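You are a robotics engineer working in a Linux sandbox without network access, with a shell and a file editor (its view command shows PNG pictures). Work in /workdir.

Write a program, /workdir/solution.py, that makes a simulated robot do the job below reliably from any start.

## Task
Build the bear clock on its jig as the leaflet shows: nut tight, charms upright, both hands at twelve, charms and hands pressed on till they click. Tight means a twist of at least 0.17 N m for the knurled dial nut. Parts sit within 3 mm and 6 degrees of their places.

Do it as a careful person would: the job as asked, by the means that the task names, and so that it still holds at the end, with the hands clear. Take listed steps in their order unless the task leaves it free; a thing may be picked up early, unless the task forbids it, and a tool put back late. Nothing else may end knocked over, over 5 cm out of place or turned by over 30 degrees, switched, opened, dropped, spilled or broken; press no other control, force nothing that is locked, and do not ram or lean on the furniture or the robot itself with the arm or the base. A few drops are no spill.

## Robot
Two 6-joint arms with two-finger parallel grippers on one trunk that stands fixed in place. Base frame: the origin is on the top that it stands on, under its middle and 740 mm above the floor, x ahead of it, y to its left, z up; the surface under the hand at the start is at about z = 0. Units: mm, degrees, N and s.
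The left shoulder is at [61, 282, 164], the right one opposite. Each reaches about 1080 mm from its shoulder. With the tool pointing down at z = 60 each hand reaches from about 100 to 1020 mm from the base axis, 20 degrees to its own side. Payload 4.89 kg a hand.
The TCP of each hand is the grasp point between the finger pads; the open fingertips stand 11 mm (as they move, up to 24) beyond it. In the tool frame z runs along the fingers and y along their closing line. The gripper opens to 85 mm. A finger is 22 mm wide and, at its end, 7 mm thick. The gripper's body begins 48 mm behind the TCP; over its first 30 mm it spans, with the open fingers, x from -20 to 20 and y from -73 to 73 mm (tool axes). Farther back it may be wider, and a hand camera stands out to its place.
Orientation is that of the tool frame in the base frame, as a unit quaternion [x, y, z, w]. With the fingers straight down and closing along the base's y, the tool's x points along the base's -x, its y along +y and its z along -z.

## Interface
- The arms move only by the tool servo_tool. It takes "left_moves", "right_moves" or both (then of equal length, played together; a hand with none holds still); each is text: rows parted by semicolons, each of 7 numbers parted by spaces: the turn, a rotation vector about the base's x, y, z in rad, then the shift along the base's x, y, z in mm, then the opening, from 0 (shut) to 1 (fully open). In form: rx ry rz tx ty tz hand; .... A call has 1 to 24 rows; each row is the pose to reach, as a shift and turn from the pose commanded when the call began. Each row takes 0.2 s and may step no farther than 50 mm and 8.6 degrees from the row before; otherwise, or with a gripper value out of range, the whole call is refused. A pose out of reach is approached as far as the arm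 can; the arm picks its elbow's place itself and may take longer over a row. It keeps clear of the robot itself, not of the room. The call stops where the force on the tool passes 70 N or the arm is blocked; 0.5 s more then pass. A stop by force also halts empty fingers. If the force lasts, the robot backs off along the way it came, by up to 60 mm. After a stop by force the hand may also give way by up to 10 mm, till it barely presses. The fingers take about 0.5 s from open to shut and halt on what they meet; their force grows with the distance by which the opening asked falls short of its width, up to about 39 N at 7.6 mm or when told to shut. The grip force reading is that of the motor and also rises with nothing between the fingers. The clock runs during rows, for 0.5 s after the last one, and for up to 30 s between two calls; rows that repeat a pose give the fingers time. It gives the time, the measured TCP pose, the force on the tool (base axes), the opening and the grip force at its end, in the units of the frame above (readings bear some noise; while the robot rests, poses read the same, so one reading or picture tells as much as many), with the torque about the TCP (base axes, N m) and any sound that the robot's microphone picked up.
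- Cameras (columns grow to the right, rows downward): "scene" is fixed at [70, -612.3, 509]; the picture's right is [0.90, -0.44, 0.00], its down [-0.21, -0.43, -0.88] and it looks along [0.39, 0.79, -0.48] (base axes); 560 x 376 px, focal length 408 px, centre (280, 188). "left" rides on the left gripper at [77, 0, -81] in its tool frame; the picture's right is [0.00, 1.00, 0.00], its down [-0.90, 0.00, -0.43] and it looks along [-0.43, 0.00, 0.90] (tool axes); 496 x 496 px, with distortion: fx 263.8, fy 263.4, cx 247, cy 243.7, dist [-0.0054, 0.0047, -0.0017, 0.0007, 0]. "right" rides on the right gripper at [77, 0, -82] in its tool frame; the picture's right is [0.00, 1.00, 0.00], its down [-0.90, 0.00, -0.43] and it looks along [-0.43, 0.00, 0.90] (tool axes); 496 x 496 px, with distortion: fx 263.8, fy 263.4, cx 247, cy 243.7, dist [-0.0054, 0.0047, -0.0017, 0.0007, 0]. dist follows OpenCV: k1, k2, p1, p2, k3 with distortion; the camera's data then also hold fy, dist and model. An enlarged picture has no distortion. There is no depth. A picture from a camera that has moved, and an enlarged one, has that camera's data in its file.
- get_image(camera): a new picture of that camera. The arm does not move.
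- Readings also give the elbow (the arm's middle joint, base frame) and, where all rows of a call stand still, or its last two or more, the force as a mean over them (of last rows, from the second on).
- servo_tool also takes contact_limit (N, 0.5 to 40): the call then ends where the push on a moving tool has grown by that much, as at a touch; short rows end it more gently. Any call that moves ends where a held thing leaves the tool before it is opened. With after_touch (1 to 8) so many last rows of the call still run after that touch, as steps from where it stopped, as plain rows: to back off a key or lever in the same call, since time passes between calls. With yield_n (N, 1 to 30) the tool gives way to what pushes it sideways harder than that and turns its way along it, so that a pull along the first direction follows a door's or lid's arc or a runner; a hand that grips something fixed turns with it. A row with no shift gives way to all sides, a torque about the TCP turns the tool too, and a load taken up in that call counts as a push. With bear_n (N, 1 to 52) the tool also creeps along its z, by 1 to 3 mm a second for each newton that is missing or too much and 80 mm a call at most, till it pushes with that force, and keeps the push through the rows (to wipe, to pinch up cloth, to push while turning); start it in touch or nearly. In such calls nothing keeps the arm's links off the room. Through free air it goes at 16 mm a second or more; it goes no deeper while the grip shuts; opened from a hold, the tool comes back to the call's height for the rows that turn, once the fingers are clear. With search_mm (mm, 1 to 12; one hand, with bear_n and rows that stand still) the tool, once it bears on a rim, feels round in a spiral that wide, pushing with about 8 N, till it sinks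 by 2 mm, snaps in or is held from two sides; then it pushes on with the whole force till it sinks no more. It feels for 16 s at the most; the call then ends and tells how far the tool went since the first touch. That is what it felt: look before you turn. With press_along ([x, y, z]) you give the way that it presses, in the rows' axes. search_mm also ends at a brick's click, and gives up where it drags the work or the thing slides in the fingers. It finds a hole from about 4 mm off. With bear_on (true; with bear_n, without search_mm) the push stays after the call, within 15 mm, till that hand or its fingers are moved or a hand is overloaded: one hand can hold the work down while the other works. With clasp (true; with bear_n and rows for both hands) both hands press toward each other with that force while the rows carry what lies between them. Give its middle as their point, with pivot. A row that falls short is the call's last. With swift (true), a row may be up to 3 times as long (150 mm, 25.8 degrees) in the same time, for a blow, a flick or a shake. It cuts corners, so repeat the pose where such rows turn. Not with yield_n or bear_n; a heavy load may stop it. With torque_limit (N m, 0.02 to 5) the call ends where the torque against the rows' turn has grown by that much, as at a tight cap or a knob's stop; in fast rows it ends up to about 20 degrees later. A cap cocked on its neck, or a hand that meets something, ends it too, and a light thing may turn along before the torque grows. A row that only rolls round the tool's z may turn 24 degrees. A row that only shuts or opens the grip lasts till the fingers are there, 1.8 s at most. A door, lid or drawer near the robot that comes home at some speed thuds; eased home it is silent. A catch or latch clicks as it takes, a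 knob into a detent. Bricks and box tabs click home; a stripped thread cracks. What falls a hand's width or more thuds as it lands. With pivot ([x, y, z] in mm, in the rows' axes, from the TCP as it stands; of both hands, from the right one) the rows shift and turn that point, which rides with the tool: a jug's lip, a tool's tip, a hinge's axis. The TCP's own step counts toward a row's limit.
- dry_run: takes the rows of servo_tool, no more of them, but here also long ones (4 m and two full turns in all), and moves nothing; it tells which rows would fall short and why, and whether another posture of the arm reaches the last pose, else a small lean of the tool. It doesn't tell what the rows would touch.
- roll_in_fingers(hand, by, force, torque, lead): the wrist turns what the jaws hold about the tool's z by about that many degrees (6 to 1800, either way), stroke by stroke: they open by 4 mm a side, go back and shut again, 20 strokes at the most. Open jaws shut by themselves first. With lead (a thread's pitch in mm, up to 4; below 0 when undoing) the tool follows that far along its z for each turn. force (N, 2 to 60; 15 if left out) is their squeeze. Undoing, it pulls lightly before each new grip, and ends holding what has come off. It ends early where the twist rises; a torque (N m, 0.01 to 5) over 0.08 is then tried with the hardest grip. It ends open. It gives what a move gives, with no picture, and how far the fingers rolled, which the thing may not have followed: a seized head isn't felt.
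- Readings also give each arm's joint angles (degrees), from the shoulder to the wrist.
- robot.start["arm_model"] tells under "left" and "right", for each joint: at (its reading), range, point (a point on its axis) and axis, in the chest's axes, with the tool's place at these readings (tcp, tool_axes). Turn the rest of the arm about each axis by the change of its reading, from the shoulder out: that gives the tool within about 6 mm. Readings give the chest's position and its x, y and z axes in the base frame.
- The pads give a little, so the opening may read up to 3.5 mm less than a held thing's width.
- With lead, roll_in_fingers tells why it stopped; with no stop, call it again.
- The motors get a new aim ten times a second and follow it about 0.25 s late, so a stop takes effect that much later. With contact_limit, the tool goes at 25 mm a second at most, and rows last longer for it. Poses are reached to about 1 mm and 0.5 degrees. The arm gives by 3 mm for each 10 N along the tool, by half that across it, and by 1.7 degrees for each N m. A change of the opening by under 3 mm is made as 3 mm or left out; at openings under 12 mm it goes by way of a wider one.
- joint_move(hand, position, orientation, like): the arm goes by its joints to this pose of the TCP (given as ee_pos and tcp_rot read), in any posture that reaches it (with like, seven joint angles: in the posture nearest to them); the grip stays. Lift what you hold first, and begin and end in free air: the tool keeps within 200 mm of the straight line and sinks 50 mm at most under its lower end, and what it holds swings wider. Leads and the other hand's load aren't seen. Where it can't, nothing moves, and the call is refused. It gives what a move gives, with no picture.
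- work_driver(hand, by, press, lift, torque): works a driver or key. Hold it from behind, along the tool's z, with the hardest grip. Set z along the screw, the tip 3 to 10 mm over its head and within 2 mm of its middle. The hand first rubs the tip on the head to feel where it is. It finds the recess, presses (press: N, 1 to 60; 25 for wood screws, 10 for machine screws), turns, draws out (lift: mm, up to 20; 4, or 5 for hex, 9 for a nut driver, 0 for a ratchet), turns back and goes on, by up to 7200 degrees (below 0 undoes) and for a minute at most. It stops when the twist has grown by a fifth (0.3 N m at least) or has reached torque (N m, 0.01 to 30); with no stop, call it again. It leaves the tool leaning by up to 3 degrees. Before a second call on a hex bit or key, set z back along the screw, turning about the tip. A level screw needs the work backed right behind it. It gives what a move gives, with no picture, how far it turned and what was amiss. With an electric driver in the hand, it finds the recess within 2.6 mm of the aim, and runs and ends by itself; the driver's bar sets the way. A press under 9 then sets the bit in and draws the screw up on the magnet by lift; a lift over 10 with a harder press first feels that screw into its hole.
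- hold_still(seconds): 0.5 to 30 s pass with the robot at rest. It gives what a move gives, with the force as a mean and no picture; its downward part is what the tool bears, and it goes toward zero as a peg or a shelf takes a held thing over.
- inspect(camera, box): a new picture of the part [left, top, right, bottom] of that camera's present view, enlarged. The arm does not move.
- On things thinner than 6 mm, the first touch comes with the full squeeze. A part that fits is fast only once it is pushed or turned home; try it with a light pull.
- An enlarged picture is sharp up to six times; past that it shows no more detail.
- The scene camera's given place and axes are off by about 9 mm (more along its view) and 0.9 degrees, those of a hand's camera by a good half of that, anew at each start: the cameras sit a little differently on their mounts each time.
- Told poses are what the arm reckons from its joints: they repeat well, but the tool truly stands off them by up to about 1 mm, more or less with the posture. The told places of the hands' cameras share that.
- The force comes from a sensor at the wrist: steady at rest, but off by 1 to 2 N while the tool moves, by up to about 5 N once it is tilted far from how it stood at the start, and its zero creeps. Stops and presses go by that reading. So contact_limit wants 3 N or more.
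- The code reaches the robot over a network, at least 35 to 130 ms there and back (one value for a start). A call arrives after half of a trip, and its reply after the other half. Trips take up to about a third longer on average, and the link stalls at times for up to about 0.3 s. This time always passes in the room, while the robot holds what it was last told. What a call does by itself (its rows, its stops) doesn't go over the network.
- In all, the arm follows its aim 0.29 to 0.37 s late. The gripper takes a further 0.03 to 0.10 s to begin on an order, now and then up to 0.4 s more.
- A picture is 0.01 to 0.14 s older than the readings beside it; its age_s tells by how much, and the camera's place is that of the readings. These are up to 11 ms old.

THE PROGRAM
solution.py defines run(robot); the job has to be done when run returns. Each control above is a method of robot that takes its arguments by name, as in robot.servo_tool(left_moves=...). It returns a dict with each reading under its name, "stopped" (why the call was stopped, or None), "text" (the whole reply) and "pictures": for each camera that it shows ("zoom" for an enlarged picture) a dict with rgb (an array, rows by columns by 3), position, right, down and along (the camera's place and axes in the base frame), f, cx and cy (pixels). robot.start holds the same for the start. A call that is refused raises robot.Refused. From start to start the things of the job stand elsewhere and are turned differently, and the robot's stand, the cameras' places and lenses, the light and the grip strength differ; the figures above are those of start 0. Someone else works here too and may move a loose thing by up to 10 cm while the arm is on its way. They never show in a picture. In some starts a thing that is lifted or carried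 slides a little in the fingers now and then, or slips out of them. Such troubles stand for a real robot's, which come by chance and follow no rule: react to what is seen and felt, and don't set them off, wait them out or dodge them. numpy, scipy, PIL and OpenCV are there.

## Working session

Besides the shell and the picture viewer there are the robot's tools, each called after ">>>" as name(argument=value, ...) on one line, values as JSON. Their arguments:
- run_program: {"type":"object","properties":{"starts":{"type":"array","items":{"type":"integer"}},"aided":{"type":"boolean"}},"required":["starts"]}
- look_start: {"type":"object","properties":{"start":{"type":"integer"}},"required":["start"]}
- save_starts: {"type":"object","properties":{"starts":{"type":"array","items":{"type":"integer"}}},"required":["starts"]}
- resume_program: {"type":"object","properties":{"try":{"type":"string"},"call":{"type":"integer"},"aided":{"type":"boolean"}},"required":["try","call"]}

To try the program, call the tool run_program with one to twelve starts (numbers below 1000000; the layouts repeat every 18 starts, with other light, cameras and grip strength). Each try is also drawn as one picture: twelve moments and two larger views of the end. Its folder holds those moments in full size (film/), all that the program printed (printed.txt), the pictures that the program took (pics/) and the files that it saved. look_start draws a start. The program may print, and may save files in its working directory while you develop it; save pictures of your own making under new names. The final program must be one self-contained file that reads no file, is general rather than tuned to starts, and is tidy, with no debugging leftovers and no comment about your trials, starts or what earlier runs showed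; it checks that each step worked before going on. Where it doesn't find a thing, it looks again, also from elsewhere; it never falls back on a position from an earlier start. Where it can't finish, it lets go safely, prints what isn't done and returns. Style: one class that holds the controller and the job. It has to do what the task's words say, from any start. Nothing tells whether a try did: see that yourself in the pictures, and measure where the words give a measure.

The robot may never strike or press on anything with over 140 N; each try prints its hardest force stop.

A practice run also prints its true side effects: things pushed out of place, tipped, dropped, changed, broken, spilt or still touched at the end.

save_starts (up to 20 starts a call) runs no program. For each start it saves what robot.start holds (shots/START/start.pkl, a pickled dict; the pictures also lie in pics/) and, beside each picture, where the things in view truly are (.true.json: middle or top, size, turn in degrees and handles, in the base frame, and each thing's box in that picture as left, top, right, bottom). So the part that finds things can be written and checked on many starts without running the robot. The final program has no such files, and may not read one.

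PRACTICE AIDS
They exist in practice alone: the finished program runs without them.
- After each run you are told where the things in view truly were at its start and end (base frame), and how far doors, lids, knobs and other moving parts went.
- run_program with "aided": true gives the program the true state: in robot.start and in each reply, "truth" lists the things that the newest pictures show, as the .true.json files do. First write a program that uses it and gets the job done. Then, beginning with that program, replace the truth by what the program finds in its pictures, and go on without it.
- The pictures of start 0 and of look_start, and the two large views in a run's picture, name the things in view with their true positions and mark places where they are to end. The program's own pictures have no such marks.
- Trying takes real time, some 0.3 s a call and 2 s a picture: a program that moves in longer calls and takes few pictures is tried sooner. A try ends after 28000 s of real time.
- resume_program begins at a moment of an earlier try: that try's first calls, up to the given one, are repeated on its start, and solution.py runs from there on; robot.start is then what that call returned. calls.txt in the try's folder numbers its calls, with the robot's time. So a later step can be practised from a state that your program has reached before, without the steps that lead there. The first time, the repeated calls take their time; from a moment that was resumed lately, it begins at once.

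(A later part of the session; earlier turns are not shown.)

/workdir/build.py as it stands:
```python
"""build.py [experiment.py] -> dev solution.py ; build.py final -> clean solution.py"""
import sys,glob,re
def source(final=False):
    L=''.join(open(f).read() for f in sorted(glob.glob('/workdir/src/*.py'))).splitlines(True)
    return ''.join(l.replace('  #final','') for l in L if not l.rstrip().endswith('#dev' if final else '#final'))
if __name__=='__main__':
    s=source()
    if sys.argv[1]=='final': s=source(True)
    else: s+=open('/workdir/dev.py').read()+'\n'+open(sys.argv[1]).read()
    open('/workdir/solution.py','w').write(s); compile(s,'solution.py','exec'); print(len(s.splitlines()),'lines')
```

```bash
cd /workdir && sed -n 1441,1800p solution.py
```

```text
        """Clear ways to take a part, the best first: (hand, grip, whether it can go straight to its seat)."""
        grips = [grip for grip in KINDS[part.kind].grips if (part.pose @ grip.pose)[2, 2] < -0.3]
        yield from self.clear_grips(part, seat, grips)
        for roll in (14, 26):
            rolled = [askew(grip, side * roll) for grip in grips if grip.plain for side in (1, -1)]
            yield from self.clear_grips(part, seat, rolled)

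    def clear_grips(self, part, seat, grips):
        local = np.array([grip.approach for grip in grips])
        widths, pitches, plain, costs = np.array([(grip.width, grip.pitch, grip.plain, grip.cost) for grip in grips]).T
        tools, place = part.pose @ local, part.pose[:3, 3]
        bodies, cramped = self.round_part(part), np.zeros(len(grips))
        usable, direct = np.ones(len(grips), bool), (plain > 0) & (np.abs(pitches) <= 10 * (part.kind in CLICKING))
        for width in np.unique(widths.round()):
            group = widths.round() == width
            usable[group] = np.minimum(*(self.gripper_gaps(tools[group], width + extra, bodies)
                                         for extra in (0, PLAY))) > 0.9
            group &= usable & direct
            if group.any():
                direct[group] = self.gripper_gaps(seat @ local[group], width + 5, self.round_seat(part.kind)) > 0.9
            if group.any() and part.kind in CHARMS:
                gaps = self.gripper_gaps(seat @ local[group], width + 6, self.room["mounted"])
                cramped[group] = 10 * ramp(gaps, 4.5, 0)
        costs[usable] += self.grip_costs(part, tools[usable], widths[usable])
        costs += np.maximum(pitches / 25, -pitches / 12)
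        choices = []
        for hand in self.calibrated:
            at_part, at_seat = joints_for(hand, tools)[:, 5], joints_for(hand, seat @ local)[:, 5]
            fetching = costs + self.awkwardness(hand, place) + np.abs(at_part - self.joints(hand)[5]) / 300
            seating = (fetching + cramped + self.awkwardness(hand, seat[:3, 3]) + np.abs(at_seat - at_part) / 300
                       + np.abs(pitches) / 10)
            choices += [(fetching[index] + 7.5, index, hand, False)
                        for index in np.flatnonzero(usable & np.isfinite(fetching))]
            choices += [(seating[index] - part.relayed * 20, index, hand, True)
                        for index in np.flatnonzero(usable & direct & np.isfinite(seating))]
        for _, index, hand, straight in sorted(choices):
            tool, width = tools[index], widths[index]
            way = [tool, tool @ shift(z=-20), tool @ shift(z=-STANDOFF), shift(z=12) @ tool @ shift(z=-STANDOFF)]
            if (self.reachable(hand, way, width + PLAY, bodies)
                    and (not straight or self.can_seat(hand, part.kind, seat @ local[index], width, 0.7))):
                yield hand, grips[index], straight

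    def approach(self, part, choices):
        """Goes to the stand-off of the first choice of grip that an arm gets to. Returns it, or three times None."""
        balked = []
        for hand, grip, straight in choices:
            standoff = part.pose @ grip.approach @ shift(z=-STANDOFF)
            if not any(hand == other and apart(standoff, pose)[1] < 25 for other, pose in balked):
                self.set_opening(hand, grip.width + PLAY)
                if (self.travel(hand, standoff, ["movement"] * (part.kind == "movement"))
                        and self.attainable(hand, [part.pose @ grip.approach])):
                    return hand, grip, straight
                balked.append((hand, standoff))
            if len(balked) > 6:
                break
        return None, None, None

    def holding(self, hand):
        return self.width(hand) > 6 and self.opening[hand] == 0

    def let_go(self, hand, play=7.0):
        self.set_opening(hand, self.width(hand) + play)
        self.load[hand] = NO_LOAD

    def lower_till_borne(self, hand):
        """Lowers what the hand holds till something bears it."""
        if self.holding(hand):
            now = self.tool(hand)
            self.slide(hand, shift(z=fingertip(0) - now[2, 3]) @ now, step=4, contact_limit=4)

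    def close_on(self, hand, goal, width, narrower=4.0):
        """Feels forward to a pose and shuts the fingers. Tells whether they hold something of about the width."""
        opening = self.opening[hand]
        self.slide(hand, goal @ shift(z=-20))
        self.slide(hand, goal, step=4, rest=1, contact_limit=6)
        if apart(self.tool(hand), goal)[0] < 2.5:
            self.set_opening(hand, 0)
            if -narrower < self.width(hand) - width < 4:
                return True
            self.set_opening(hand, opening)
        self.failed_grips.append(goal)
        self.slide(hand, goal @ shift(z=-STANDOFF), step=15)
        return False

    def pick(self, hand, part, grip):
        """From the stand-off, checks that the part is still there and lifts it. Tells whether it is held.

        A part that is hidden or glares from here is taken once a second look has found it unmoved.
        """
        model = KINDS[part.kind]
        picture = self.photograph(hand, apply(part.pose, model.centre), model.length[1] + 45)
        pose, merit = fit_part([picture], part.kind, part.pose, (4, 4, 0.02, 0.02, 0.02, 3))
        if merit < 0.4:
            pose = part.pose
            self.unconfirmed.append(pose[:3, 3])
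            if (np.linalg.norm(self.unconfirmed - pose[:3, 3], axis=1) < 3).sum() < 2:
                return False
        if not self.close_on(hand, pose @ grip.approach, grip.width, 4 if abs(grip.pitch) < 100 else 0.45 * grip.width):
            return False
        self.follow(hand, [shift(z=rise) @ pose @ grip.approach @ shift(z=-back)
                           for rise, back in ((4, 0), (12, 0), (12, 18), (12, STANDOFF))])
        self.load[hand] = spheres_at(apply(inverse(grip.pose), model.hull[::len(model.hull) // 24]), 3)
        return self.holding(hand)

    def take(self, part, seat):
        """Picks a part up. Returns the hand, the grip and whether it suits the seat.

        If that fails, it looks again and returns three times None.
        """
        hand, grip, straight = self.approach(part, self.grip_choices(part, seat))
        if hand is None:
            self.nudge(part)
        elif self.pick(hand, part, grip):
            return hand, grip, straight
        self.recover(self.active, part.kind, part.pose[:3, 3])
        return None, None, None

    def ways_out(self, start, bodies):
        """The level directions in which a part can slide from a point, those that lead to most room first."""
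        ways = lifted(ring(1, 24), 0)
        tracks = start + np.arange(0, NUDGE + 1, 10)[:, None, None] * ways
        below, above = (np.min([distance_to(body, tracks + [0, 0, rise]) for body in bodies[1:] + PEDESTALS], 0)
                        for rise in (0, 62))
        out = np.min([np.linalg.norm((tracks - shoulder)[..., :2], axis=2) for shoulder in SHOULDER.values()], 0)
        merit = np.minimum(below, 30) + np.minimum(above, 40) + np.minimum(out, 300)
        good = (below.min(0) > np.clip(below[0] - 2, 0, 16)) & (merit[-1] > merit[0] - 1)
        return ways[good][np.argsort(self.random.uniform(0, 8, 24)[good] - merit[-1, good])]

    def nudges(self, part):
        """Clear ways to push a part toward more room with the shut fingers: the hand and the tool's poses."""
        hull, middle = apply(part.pose, KINDS[part.kind].hull), apply(part.pose, KINDS[part.kind].middle) * [1, 1, 0]
        bodies, spheres, bottom, top = self.round_part(part), gripper_spheres(0), hull[:, 2].min(), hull[:, 2].max()
        tools = np.array([turn("z", bearing) @ turn("y", lean) @ turn("z", spin) @ DOWN @ shift(z=-fingertip(0))
                          for lean, bearing, spin in product(range(8, 70, 12), range(0, 360, 20), range(0, 360, 45))])
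        centres = apply_each(tools, spheres[:, :3])
        for way, height in product(self.ways_out(middle + [0, 0, bottom + 3], bodies), (bottom + 3, top - 7)):
            lift = height - centres[:, spheres[:, 3] == 0, 2].min(1)
            low = centres[..., 2] - spheres[:, 3] + lift[:, None] < top
            back = np.where(low, centres @ way + spheres[:, 3], -np.inf).max(1) - ((hull - middle) @ way).min() + 2
            starts = tools.copy()
            starts[:, :3, 3] += middle + np.outer(lift, [0, 0, 1]) - np.outer(back, way)
            strokes = np.stack([starts @ shift(z=-STANDOFF), starts, shift(*way * NUDGE) @ starts], 1)
            clear = np.min([self.gripper_gaps(strokes[:, index], 0, bodies) for index in range(3)], 0) > 0.9
            for stroke, hand in product(strokes[clear][np.argsort(back[clear])], self.calibrated):
                if self.reachable(hand, stroke, 0, bodies):
                    yield hand, stroke
                    break

    def nudge(self, part):
        """Pushes a part that no grip reaches out of its corner."""
        for _, (hand, (standoff, start, end)) in zip(range(6), self.nudges(part)):
            self.set_opening(hand, 2)
            if self.travel(hand, standoff) and self.attainable(hand, [start, between(start, end, 0.5)]):
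                if not self.slide(hand, start, step=4, rest=1, contact_limit=5):
                    self.slide(hand, end, step=4, contact_limit=6)
                self.slide(hand, self.tool(hand) @ shift(z=-STANDOFF), step=15)
                self.set_opening(hand, 25)
                return

    def measure_held(self, hand, kind, held):
        """How a part sits in the fingers, starting from how it is thought to; None if it cannot be told."""
        model = KINDS[kind]
        picture = self.photograph(hand, apply(self.tool(hand) @ held, model.centre), model.length[1] + 25)
        tool, pads = self.tool(hand), shift(z=fingertip(self.width(hand)) - 3)
        best = fit_part([picture], kind, tool @ held, (2, 2, 2, 0.03, 0.03, 5), tool)
        yaws = (0, -8, 8, -15, 15) if kind in POINTERS else [0]
        for x, z, pitch, yaw in product((0, -4, 4), (0, 4), (0, -15, 15), yaws):
            if best[1] < 0.7 or (x, z, pitch) == (0, 0, 0):
                guess = tool @ shift(x, 0, z) @ pads @ turn("y", pitch) @ inverse(pads) @ held @ turn("z", yaw)
                pose, merit = fit_part([picture], kind, guess, (3, 3, 3, 0.5, 5, 10), tool)
                slid = np.linalg.norm(apply(pose - tool @ held, model.middle))
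                best = max(best, (pose, merit - 0.04 - 0.012 * slid), key=lambda found: found[1])
        return inverse(tool) @ best[0] if best[1] > 0.35 else None

    def free_spots(self, seat):
        """Places on the bare table from which a hand can take a part to the seat, the best first."""
        hand = min(self.calibrated, key=lambda hand: self.awkwardness(hand, seat[:3, 3]) - 1.4 * (hand != self.active))
        spots = np.array([(x, self.jig[1, 3] - SIDE[self.main] * y, 0)
                          for x in range(180, 601, 20) for y in range(-60, 501, 20)], float)
        spots = spots[np.abs(np.linalg.norm(spots - SHOULDER[hand], axis=1) - 570) < 240]
        bodies = self.obstacles(("table", "clutter")) + PEDESTALS
        room = np.min([distance_to(body, spots + [0, 0, 5]) for body in bodies], 0)
        for group in self.hints.values():
            for hint in group:
                room = np.minimum(room, np.linalg.norm(spots - hint.place, axis=1) - 35)
        bare = np.zeros(len(spots))
        around = spots[:, None] + lifted(np.vstack([ring(12, 6), ring(26, 12), ring(40, 18)]), 0)
        for picture in self.bench:
            table = (np.hypot(picture.colours[..., 0], picture.colours[..., 1]) < 0.12) * (1 - picture.robot)
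            bare = np.maximum(bare, sample(table.astype(np.float32), project(picture, around)).mean(1))
        merit = (np.minimum(room, 70) + 300 * bare - np.linalg.norm(spots - seat[:3, 3], axis=1) / 20
                 + self.random.uniform(0, 10, len(spots)))
        return spots[room > 20][np.argsort(-merit[room > 20])]

    def set_down(self, hand, kind, held, seat):
        """Puts the held part on a free spot, as nearly face up as the gripper allows."""
        model, opening, bodies = KINDS[kind], self.width(hand) + 7, self.obstacles(("clutter",))
        face, spheres, spots = held[:3, 2], gripper_spheres(opening), self.free_spots(seat)
        by_faces = int(abs(face[1]) > 0.7)
        wanted = np.degrees(np.arctan2(face[by_faces], -face[2]))
        spots = spots[np.linalg.norm(spots - SHOULDER[hand], axis=1) < 900][:40]
        yaws = self.random.permutation(12) * 30
        for short, spot, yaw in product((0, 20, 40, 50, 60, 80, 90, 100, 110, 120), spots, yaws):
            tool = turn("z", yaw) @ turn("yx"[by_faces], wanted - np.sign(wanted) * min(short, abs(wanted))) @ DOWN
            if short == 0:
                tool = twist([0, 0, 0, *np.degrees(np.cross(tool[:3, :3] @ face, [0, 0, 1]))]) @ tool
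            lowest = apply(tool @ held, model.hull)[:, 2].min()
            drop = max(0.0, lowest + 1 - (apply(tool, spheres[:, :3])[:, 2] - 1.2 * spheres[:, 3]).min())
            tool = shift(*(spot - apply(tool @ held, model.middle))[:2], drop - lowest) @ tool
            way = [shift(z=45) @ tool, tool, shift(z=8) @ tool @ shift(z=-STANDOFF)]
            if (drop < 1.5 + min(short, 60) / 5 and self.reachable(hand, way, opening, bodies, 0.5)
                    and self.travel(hand, way[0])):
                self.slide(hand, shift(z=6) @ tool)
                self.slide(hand, shift(z=-3 * (drop == 0)) @ tool, step=1.2, contact_limit=3.5)
                self.let_go(hand)
                self.slide(hand, way[2], step=15)
                self.hints[kind].append(Record(place=spot + [0, 0, 10], votes=RELAYED))
                self.nut_face = tool[:3, :3] @ face if kind == "nut" else self.nut_face
                return
            if not self.holding(hand):
                return self.recover(hand, kind, self.tool(hand)[:3, 3])
        raise RuntimeError("there is no room to put the %s down" % kind)

    def recover(self, hand, kind, place):
        """After a part was missed or lost: looks afresh round the place where it was."""
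        self.load[hand] = NO_LOAD
        if self.opening[hand] == 0:
            self.set_opening(hand, 25)
        self.forget(kind, place)
        line = np.array([(*place[:2], z) for z in range(120, -3, -2)], float)
        inside = np.min([distance_to(body, line) for body in self.obstacles(IMAGINED)], 0) < 0
        self.gather_hints(self.look_round(hand, line[np.argmax(inside)] + [0, 0, 12], 360, 480, [25, 25]))

    # ------------------------------------------------------------------------ fitting small parts

    def seat_of(self, kind, offset):
        return (self.jig if kind == "movement" else self.dial) @ offset

    def sight_seat(self, hand, kind, offset, hiding):
        """Measures a seat from where the hand is, by the jig or the dial; the part itself is at hiding."""
        seat = self.seat_of(kind, offset)
        picture = self.photograph(hand, seat[:3, 3], 340)
        for name, pose in [(kind, hiding)] + [(name, self.dial @ place) for name, place in self.mounted]:
            picture.robot[cv2.dilate(silhouette(picture, KINDS[name].layers, pose), np.ones((5, 5), np.uint8)) > 0] = 1
        edges = printed(JIG_EDGES if kind == "movement" else DIAL_EDGES)
        base, agreement, _ = fit_pose([picture], seat @ inverse(offset), edges, [5, 4, 3, 2, 1.5, 1, 0.7],
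                                      slack=[3, 3, 1, 0.1, 0.1, 3])
        if agreement < 0.4:
            return seat
        if kind != "movement":
            self.dial = planar(*base[:2, 3], DIAL_TOP, yaw_of(base))
        return base @ offset

    def hold_over(self, hand, kind, offset, held):
        """Carries a part over its seat and measures both.

        Returns how the part is held, and the tool's pose with the part seated, which is None
        where the part sits too badly in the fingers.
        """
        above = shift(z=ENTRY[kind] + 24) @ self.seat_of(kind, offset) @ inverse(held)
        measured = self.measure_held(hand, kind, held) if self.travel(hand, above) and self.holding(hand) else None
        if measured is None:
            return held, None
        seat = self.sight_seat(hand, kind, offset, self.tool(hand) @ measured)
        if KINDS[kind].period == 1:
            measured = measured @ turn("z", yaw_of(inverse(self.tool(hand) @ measured) @ seat))
        seated = seat @ inverse(measured)
        upright = tilt_of(seated @ DOWN) < (5 if kind == "nut" else 25)
        return measured, seated if upright and self.can_seat(hand, kind, seated, self.width(hand), -1.5) else None

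    def bring(self, kind, offset):
        """Fetches a part to above its seat. Returns the hand, how it is held and the tool's pose with it seated."""
        for _ in range(12):
            seat = self.seat_of(kind, offset)
            hand, grip, straight = self.take(self.locate(kind), seat)
            if hand is None:
                continue
            if kind == "movement":
                self.room["movement"] = []
            held = inverse(grip.pose)
            held, seated = self.hold_over(hand, kind, offset, held) if straight else (held, None)
            if seated is not None:
                return hand, held, seated
            self.put_aside(hand, kind, held, seat)
        raise RuntimeError("the %s cannot be brought to its place" % kind)

    def put_aside(self, hand, kind, held, seat):
        """Puts the held part down for a better grip, or looks for it if it is gone."""
        if self.holding(hand):
            measured = self.measure_held(hand, kind, held)
            self.set_down(hand, kind, held if measured is None else measured, seat)
        else:
            self.recover(hand, kind, self.tool(hand)[:3, 3])

    def clicked(self):
        return self.heard.rfind("snap") > self.heard.rfind("pop")

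    def push(self, hand, seated, force, depth):
        """Pushes down, at most by a depth past a pose, till the force is felt. Returns how far the tool is short."""
        goal = shift(z=-depth) @ seated
        self.slide(hand, goal, step=max(1.0, apart(self.tool(hand), goal)[0] / 21), contact_limit=force)
        return self.tool(hand)[2, 3] - seated[2, 3]

    def insert(self, hand, kind, seated, feel):
        """Lowers the held part into its seat; with feel, it feels round for the way in. Returns how far it is short.

        A clock hand is only threaded on: once it has clicked, it cannot be set straight.
        """
        above = shift(z=ENTRY[kind] + 3) @ seated
        self.heard = ""
        if self.slide(hand, above, step=5, contact_limit=6) and self.tool(hand)[2, 3] > above[2, 3] + 3:
            return np.inf
        self.settle(hand, above)
        if not self.holding(hand):
            return np.inf
        force, depth = (22, 10) if kind in CHARMS else (7, 5)
        if kind in POINTERS:
            seated, depth, feel = shift(z=2) @ seated, 1, True
        short = self.push(hand, seated, force, depth)
        if feel and short > 2.5 and not self.clicked() and self.holding(hand):
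            self.follow(hand, [self.tool(hand)] * 2, bear_n=force, search_mm=3, press_along=[0, 0, -1])
            short = self.tool(hand)[2, 3] - seated[2, 3]
        if kind in CHARMS and short < 4.5 and not self.clicked():
            short = self.push(hand, seated, 32, 14)
        return 0.0 if self.clicked() else short

    def place(self, kind, offset):
        """Seats a part and lets go. Returns the hand and how it held the part, None if that did not go in."""
        hand, held, seated = self.bring(kind, offset)
        for attempt in range(3):
            short = self.insert(hand, kind, seated, attempt > 0)
            upside_down = kind == "nut" and short < -3
            if short < 2.5 and not upside_down:
                self.let_go(hand, 6)
                self.slide(hand, shift(z=STANDOFF) @ self.tool(hand), step=12)
                return hand, held
            self.slide(hand, shift(z=ENTRY[kind] + 24) @ seated, step=10)
            held, seated = (held @ NUT_FLIP, None) if upside_down else self.hold_over(hand, kind, offset, held)
            if seated is None or short == np.inf:
                break
        self.put_aside(hand, kind, held, self.seat_of(kind, offset))
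        return hand, None

    def inspect_seat(self, hand, kind, offset):
        """From above a seat: its pose and that of the part in it, or None. A charm that leans counts as proud."""
        model = KINDS[kind]
        seat = self.sight_seat(hand, kind, offset, self.seat_of(kind, offset))
        picture = self.photograph(hand, apply(seat, model.centre), model.length[1] + 30)
        best = None, 0.4
        for yaw in sorted(range(-63, 64, 7), key=abs)[:None if kind in POINTERS else 9]:
            if best[1] < 0.65:
                found = fit_part([picture], kind, seat @ turn("z", yaw), (0.15, 0.15, 2, 0.05, 0.05, 6))
                best = max(best, found, key=lambda one: one[1])
        if (best[0] is None and kind in CHARMS
                and membership(picture, kind)[silhouette(picture, model.layers, seat) > 0].mean() > 0.4):
            return seat, seat @ shift(z=ENTRY[kind])
        return seat, best[0]

    def hover(self, kind, seat):
        """Goes to above a seated part for its best grip. Returns the hand, how it would hold the part and how wide."""
```

```bash
cd /workdir && sed -n 1801,2148p solution.py
```

```text
        part = Record(kind=kind, pose=seat, pictures=[], relayed=True)
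        hand, grip, _ = self.approach(part, takewhile(lambda choice: choice[2], self.grip_choices(part, seat)))
        return (hand, inverse(grip.pose), grip.width) if hand else None

    def turn_home(self, hand, pose, seat, held, width):
        """Takes a seated part again and turns it upright."""
        start = planar(*seat[:2, 3], pose[2, 3], yaw_of(pose)) @ inverse(held)
        self.opening[hand] = width + 6
        self.slide(hand, start @ shift(z=-STANDOFF), rest=3)
        if self.close_on(hand, start, width):
            self.slide(hand, planar(*seat[:2, 3], pose[2, 3], yaw_of(seat)) @ inverse(held), rest=2)
            self.let_go(hand, 6)
            self.slide(hand, shift(z=STANDOFF) @ self.tool(hand), step=12)

    def press_on(self, hand, kind, seat):
        """Presses on the top of a part with the fingertips. Returns by how much the top stood proud.

        The fingers open before they rise, since under the load they may have shut on the spindle.
        """
        above, opening = self.tool(hand), self.opening[hand]
        height = KINDS[kind].layers[0][2] + 0.5 + fingertip(0)
        touching = planar(*apply(seat, [0, 0, height]), yaw_of(above @ DOWN)) @ DOWN
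        self.set_opening(hand, 8 if kind == "hour hand" else 6)
        self.slide(hand, shift(z=12) @ touching, rest=1)
        self.settle(hand, shift(z=12) @ touching, 0.7)
        proud = self.push(hand, touching, 38, 15)
        give = 0 if self.state["stopped"] else proud + 15
        self.slide(hand, shift(z=give + 2) @ self.tool(hand))
        self.set_opening(hand, opening)
        self.slide(hand, above, step=12)
        return proud

    def retouch(self, kind, offset, hand, held, width):
        """Turns and presses a seated part till a picture shows that it sits right. Tells whether it does.

        Each turn goes past upright by what the turns before it have lost in the fingers.
        """
        overshoot, presses, proud = 0.0, 0, 0.0
        for attempt in range(12):
            if kind in POINTERS:
                self.set_opening(hand, FULL_OPENING)
            seat, pose = self.inspect_seat(hand, kind, offset)
            if pose is None and not self.clicked():
                return False
            error = np.eye(4) if pose is None else inverse(seat) @ pose
            wrong = wrap(yaw_of(error), KINDS[kind].period)
            if abs(wrong) > 10 and attempt > 0 and kind in CHARMS and not self.clicked():
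                break
            if abs(wrong) > min(5, (2 if kind in POINTERS and not self.clicked() else 3.5) + attempt / 3):
                if kind in CHARMS and overshoot == 0:
                    hand, held, width = self.hover(kind, seat) or (hand, held, width)
                overshoot = np.clip(overshoot + 0.8 * wrong, -15, 15) if overshoot * wrong > 0 else np.sign(wrong)
                self.turn_home(hand, pose, seat @ turn("z", -overshoot), held, width)
            elif kind in CLICKING and not self.clicked() and (presses < 2 or error[2, 3] > 0.8 or proud > 4):
                if presses == 4:
                    break
                presses, proud = presses + 1, self.press_on(hand, kind, seat)
            else:
                return True
        return False

    def fit(self, kind, offset):
        """Mounts a part. One that has clicked in but cannot be set straight is left so, and noted."""
        for _ in range(5):
            hand, held = self.place(kind, offset)
            if held is not None and self.retouch(kind, offset, hand, held, self.opening[hand] - 6):
                return
            if self.clicked():
                self.flaws.append("a %s is askew" % kind)
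                return
            self.recover(self.active, kind, self.seat_of(kind, offset)[:3, 3])
        raise RuntimeError("the %s does not sit right in its place" % kind)

    # ------------------------------------------------------------------------ the dial

    def relocate_dial(self):
        """Looks at the dial afresh, first where it is thought to be."""
        hand = min(self.calibrated,
                   key=lambda hand: self.awkwardness(hand, self.dial[:3, 3]) + 3 * (hand != self.active))
        pictures = self.look_round(hand, self.dial[:3, 3], 400, 480, (25, 25))
        pose, agreement, _ = fit_pose(pictures, self.dial, printed(DIAL_EDGES), [8, 5, 3, 2, 1])
        for slant in (None, 22, 35):
            if agreement < 0.55:
                pictures += self.overview(slant) if slant else []
                pose = self.find_dial(pictures)
                agreement = float(pose is not None)
        if pose is None:
            raise RuntimeError("the dial is nowhere to be seen")
        self.dial, self.room["dial"] = pose, dial_solids(pose)
        if not self.block_known:
            self.find_block(pictures + self.bench)

    def sight_spindle(self):
        """The dial's seat, from how the movement lies in its nest."""
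        nest = self.jig @ shift(z=NEST_FLOOR)
        pictures = self.look_round(self.main, apply(nest, [0, 0, 20]), 240, 170, (28, 28))
        pose, merit = fit_part(pictures, "movement", nest, (2, 2, 1, 0.02, 0.02, 2))
        if merit < 0.35:
            raise RuntimeError("the movement is no longer in its nest")
        return planar(*pose[:2, 3], DIAL_TOP, yaw_of(pose))

    def lifting_way(self, grip, tool):
        """Tool poses that take the gripped dial into the air."""
        if not grip.hinged:
            return [shift(z=rise) @ tool for rise in np.linspace(6, max(60, 150 - self.dial[2, 3]), 14)]
        ear = self.dial @ grip.ear
        upright = planar(*ear[:3, 3], yaw_of(ear))
        way = [between(ear, upright, min(1, index / 8)) for index in range(len(RAISING))]
        way = [shift(*upright[:3, :3] @ (step * [1 - grip.drag, 1, 1])) @ pose @ inverse(ear) @ tool
               for pose, step in zip(way, RAISING)]
        return way + [shift(z=rise) @ way[-1] for rise in range(10, 107, 16)]

    def dial_grips(self, seat):
        """The ways in which the dial can be taken and seated, the best first: (seat, grip, hand).

        Where nothing else is left, the seat is one a quarter or half turn off, to take the dial from anew.
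        """
        def failures(choice):
            ends = [pose @ choice[1].pose for pose in (self.dial, choice[0])]
            return sum(apart(end, failed)[0] < 25 for end in ends for failed in self.failed_grips)

        bodies, round_seat = self.obstacles(("clutter", "dial")), self.obstacles(("clutter", "dial", "jig", "spindle"))
        seats = [seat @ turn("z", yaw) for yaw in (0, 90, -90, 180)]
        hands = sorted(self.calibrated, key=lambda hand: hand != self.main)
        for goal, grip, hand in sorted(product(seats, ear_grips(), hands), key=failures):
            tool = shift(z=2.5 * grip.hinged) @ self.dial @ grip.pose
            up, down = self.lifting_way(grip, tool), laying_way(grip, goal)
            hanging = apply(swung(grip, HANGING), DIAL_POINTS)
            if (self.reachable(hand, [tool, tool @ shift(z=-STANDOFF)], grip.opening, bodies)
                    and self.reachable(hand, [tool, *up[::3]], EAR_WIDTH, bodies)
                    and self.reachable(hand, [*down[::2], goal @ grip.pose], 70, round_seat)
                    and (not grip.hinged or self.reachable(hand, up[-7:], EAR_WIDTH, [], 0.7, spheres_at(hanging, 24))
                         and self.reachable(hand, down[:2], EAR_WIDTH, [], -5, spheres_at(hanging, 8)))):
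                yield goal, grip, hand

    def take_dial(self, hand, grip):
        """From the stand-off, checks that the dial is still there and lifts it. Returns its way up, if it is held."""
        picture = self.photograph(hand, self.dial[:3, 3], 900)
        pose, agreement, _ = fit_pose([picture], self.dial, printed(DIAL_EDGES), [4, 3, 2, 1],
                                      slack=[3, 3, 1, 0.3, 0.3, 3])
        if agreement < 0.4:
            return None
        self.dial = planar(*pose[:2, 3], 9, yaw_of(pose)) if pose[2, 3] < 11.5 and tilt_of(pose) < 1.5 else pose
        if not self.close_on(hand, self.dial @ grip.pose, EAR_WIDTH):
            return None
        way = [self.tool(hand), *self.lifting_way(grip, self.tool(hand))]
        self.follow(hand, way[1:])
        self.room["dial"] = []
        return way if self.holding(hand) else None

    def measure_dial(self, hand, held):
        """How the dial sits in the fingers; as it was thought to, if the picture does not tell."""
        picture = self.photograph(hand, apply(self.tool(hand), [40, 0, 0]), 900)
        tool = self.tool(hand)
        fits = [fit_pose([picture], tool @ turn("y", droop) @ turn("z", yaw) @ held, printed(DIAL_EDGES),
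                         [6, 4, 3, 2, 1, 0.7]) for droop in range(-18, 19, 2) for yaw in (0, -4, 4)]
        pose, agreement, _ = max(fits, key=lambda found: found[1])
        return inverse(tool) @ pose if agreement > 0.4 else held

    def carry_dial(self, hand, grip, seat):
        """Carries the lifted dial to above the spindle. Returns how it is held, or None if it does not get there."""
        held = self.measure_dial(hand, swung(grip, HANGING * grip.hinged))
        self.load[hand] = spheres_at(apply(held, DIAL_POINTS), 7.1)
        if grip.hinged:
            over, down, *way = laying_way(grip, seat, apart(held, swung(grip, 0))[1])
            there, held = self.travel(hand, over, pace=0.5), swung(grip, LEANING)
            if there and self.follow(hand, line_between(over, down, 12, 6) + way, contact_limit=10):
                there = False
                self.slide(hand, over, step=8)
        else:
            there = self.travel(hand, shift(z=70) @ seat @ inverse(held), pace=0.5)
        return held if there and self.holding(hand) else None

    def lower_dial(self, hand, grip, seat, held):
        """Threads the dial over the spindle and on to the boss, measuring it on the way. Tells whether it is down."""
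        def tool_at(height):
            return seat @ at_ear(grip, shift(-0.0013 * height ** 2 * grip.hinged, 0, height)) @ inverse(level)

        top = 92 if grip.hinged else 48
        for heights in ([top], [top], np.arange(top, 20, -3), np.arange(20, -1, -2)):
            held = self.measure_dial(hand, held)
            swing = np.degrees(np.arcsin((self.tool(hand) @ held @ grip.ear)[2, 0])) * grip.hinged
            level = held @ at_ear(grip, turn("y", swing))
            astray = apart(self.tool(hand), tool_at(heights[0]))[0] > (45 if heights[0] == top else 12)
            if astray or not self.holding(hand):
                return False
            self.slide(hand, tool_at(heights[0]), step=6, rest=1)
            self.follow(hand, [tool_at(height) for height in [*heights, heights[-1]]], contact_limit=8)
            held = level @ at_ear(grip, turn("y", -grip.hinged * heights[-1] / 3.8))
        for radius in (1.0, 2.0, 3.0, None):
            proud = (self.tool(hand) @ self.measure_dial(hand, held))[2, 3] - DIAL_TOP
            if radius is None or not 2.5 < proud < 10:
                return proud < 2.5
            self.follow(hand, [seat @ planar(x, y, 0, radius * (-1) ** (step // 3)) @ inverse(level)
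                               for step, (x, y) in enumerate(ring(radius, 18))] + [tool_at(0)] * 2)

    def seat_dial(self, hand, grip, seat, way_up):
        """Puts the lifted dial on the movement and lets go; if it does not get there, puts it back."""
        held = self.carry_dial(hand, grip, seat)
        above = self.tool(hand)
        if held is not None:
            self.dial = seat
            for _ in range(3):
                if self.lower_dial(hand, grip, seat, held) or not self.holding(hand):
                    break
                self.slide(hand, above, step=6)
            else:
                self.lower_till_borne(hand)
        elif self.holding(hand) and self.travel(hand, way_up[-1], pace=0.5):
            self.failed_grips.append(seat @ grip.pose)
            self.follow(hand, way_up[::-1], contact_limit=10)
        else:
            self.dial = planar(*(self.tool(hand) @ inverse(grip.pose))[:2, 3], 30, 0)
            self.lower_till_borne(hand)
        self.let_go(hand, 16)
        self.slide(hand, self.tool(hand) @ shift(z=-STANDOFF - 10), step=10)

    def mount_dial(self):
        self.make_room()
        origin, seat = self.dial[:3, 3], self.sight_spindle()
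        for _ in range(9):
            self.relocate_dial()
            distance, angle = apart(self.dial, seat)
            if distance < 3 and angle < 4:
                self.dial = planar(*self.dial[:2, 3], DIAL_TOP, yaw_of(self.dial))
                self.gather_hints(self.look_round(self.main, [*origin[:2], 20], 420, 520, (25, 25)))
                return self.make_room()
            for goal, grip, hand in self.dial_grips(seat):
                self.set_opening(hand, grip.opening)
                tool = self.dial @ grip.pose
                if self.travel(hand, tool @ shift(z=-STANDOFF)) and self.attainable(hand, [tool]):
                    way = self.take_dial(hand, grip)
                    if way:
                        self.seat_dial(hand, grip, goal, way)
                    break
        raise RuntimeError("the dial does not go on to the movement")

    # ------------------------------------------------------------------------ the job

    def hemmed_in(self, place):
        """Whether the clock will be in the way of taking a part: on the jig, between it and an arm, or behind it."""
        offset = place - self.jig[:3, 3]
        near_arm = min(np.linalg.norm((place - shoulder)[:2]) for shoulder in SHOULDER.values()) < 240
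        return np.linalg.norm(offset[:2]) < (170 if near_arm else 118) or SIDE[self.main] * offset[1] > 90

    def make_room(self):
        """Moves parts to free spots while they can still be reached."""
        for kind in ("nut", *CLICKING) * 2:
            for hint in [hint for hint in self.hints[kind] if 1 < hint.votes and self.hemmed_in(hint.place)]:
                part = self.identify(kind, hint)
                hand, grip, _ = self.take(part, self.jig @ shift(z=DIAL_TOP)) if part else (None, None, None)
                if hand:
                    self.put_aside(hand, kind, inverse(grip.pose), self.jig)

    def mount_movement(self):
        self.fit("movement", shift(z=NEST_FLOOR))
        del self.hints["movement"]
        self.room["movement"] = []
        self.room["spindle"] = [column(self.jig, 6, 0, NEST_FLOOR + 53), solid(self.jig, 28, 28, 0, NEST_FLOOR + 16)]

    def mount_nut(self):
        """Sets the nut on the thread and runs it down till it is tight on the dial."""
        self.fit("nut", shift(z=THREAD))
        hand, proud, tight = self.active, THREAD, False
        for _ in range(10):
            height = DIAL_TOP + max(3.5, proud + 2.2) + fingertip(25)
            tool = planar(*self.dial[:2, 3], height, yaw_of(self.tool(hand) @ DOWN)) @ DOWN
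            self.set_opening(hand, 38)
            self.slide(hand, tool, step=8, contact_limit=8)
            self.settle(hand, tool)
            reply = self.command("roll_in_fingers", hand=hand, by=-360 if tight else 720,
                                 force=15, torque=NUT_TORQUE, lead=1 - 2 * tight)
            self.opening[hand] = self.width(hand)
            tight, proud = "torque asked" in str(reply["stopped"]) and not tight, proud - 2
            if tight:
                self.slide(hand, shift(z=STANDOFF) @ self.tool(hand), step=12)
                _, pose = self.inspect_seat(hand, "nut", np.eye(4))
                proud = THREAD if pose is None else pose[2, 3] - DIAL_TOP
                if proud < THREAD / 2:
                    self.note_mounted([("nut", np.eye(4))])
                    del self.hints["nut"]
                    return
        raise RuntimeError("the nut does not come tight")

    def note_mounted(self, parts):
        self.mounted, self.room["mounted"] = parts, []
        for kind, offset in parts:
            outline, _, top = KINDS[kind].layers[0]
            self.room["mounted"].append(column(self.dial @ offset, np.linalg.norm(outline, axis=1).max(), 0, top))

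    def secure(self):
        """While a click is owing, as when a finger has popped a neighbour, goes over the charms, the nearest first."""
        parts, place = self.mounted, self.tool(self.active)
        due = sum(kind in CLICKING for kind, _ in parts)
        for kind, offset in sorted(parts[:-1], key=lambda part: apart(self.dial @ part[1], place)[0]):
            if self.clicks < due and kind in CHARMS:
                self.note_mounted([part for part in parts if part[1] is not offset])
                self.heard, hold = "", self.hover(kind, self.dial @ offset)
                if hold and not self.retouch(kind, offset, *hold):
                    self.flaws.append("a %s has come loose" % kind)
                self.note_mounted(parts)
        self.clicks = due

    def mount_part(self, kind, offset):
        self.fit(kind, offset)
        self.note_mounted(self.mounted + [(kind, offset)])
        self.secure()

    def steps(self):
        yield "movement", self.mount_movement
        yield "dial", self.mount_dial
        yield "nut", self.mount_nut
        for first, kind in enumerate(CHARMS):
            for hour in range(first, 12, 3):
                yield "%s at %d" % (kind, hour or 12), partial(self.mount_part, kind, shift(*hour_mark(hour), -7.5))
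        yield "hour hand", partial(self.mount_part, "hour hand", shift(z=11.7))
        yield "minute hand", partial(self.mount_part, "minute hand", shift(z=21.5))

    def clear_away(self):
        """Lets go of whatever a hand still holds, and takes the hands away from the work."""
        hand = self.active
        if self.holding(hand):
            self.lower_till_borne(hand)
            self.let_go(hand)
            self.retreat(hand)
        self.park(hand)

    def build(self):
        """Does the job step by step and prints how it went."""
        steps = list(self.steps())
        try:
            self.survey()
            while steps:
                steps[0][1]()
                steps.pop(0)
            print("All steps are taken." if self.flaws else "The clock is built.")
        except Exception as trouble:
            print("Stopped, as %s. Not done: %s." % (trouble, ", ".join(name for name, _ in steps)))
        for flaw in self.flaws:
            print("Not as the leaflet shows: %s." % flaw)
        try:
            self.clear_away()
        except Exception as trouble:
            print("The hand stays where it is, as %s." % trouble)


def run(robot):
    ClockBuilder(robot).build()
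```

```bash
cd /workdir && cat job.sh && ./job.sh && wc -l solution.py && grep -n "DROP" solution.py | head -5
```

```text
#!/bin/bash
# job.sh [until [run]] : dev build of the job (first <until> steps); resumes find their state by the clock
cd /workdir; cp e_job.py tmp/e.py
echo "UNTIL=${1:-0}; RESUME='$2'" >> tmp/e.py
[ -n "$DROP" ] && echo "DROP=$DROP" >> tmp/e.py
[ -n "$SETUP" ] && echo "SETUP='''$SETUP'''" >> tmp/e.py
python3 build.py tmp/e.py
2279 lines
2279 solution.py
2262:    if DROP: hook(b)
2272:        if chance and rnd.random()<DROP.get(kind,DROP.get('*',0))*(n['cdial']**2 if kind=='dial' else 1):
2273:            n[b.tag]+=1; orig(hand,poses[:rnd.randrange(len(poses)//2 if n['cdial']==1 and kind=='dial' else 2,len(poses))]); b.note('TEST DROP',b.tool(hand)[:3,3])
2278:SETUP=''; DROP=None; RESUME=None; UNTIL=0; FLIP=0
```

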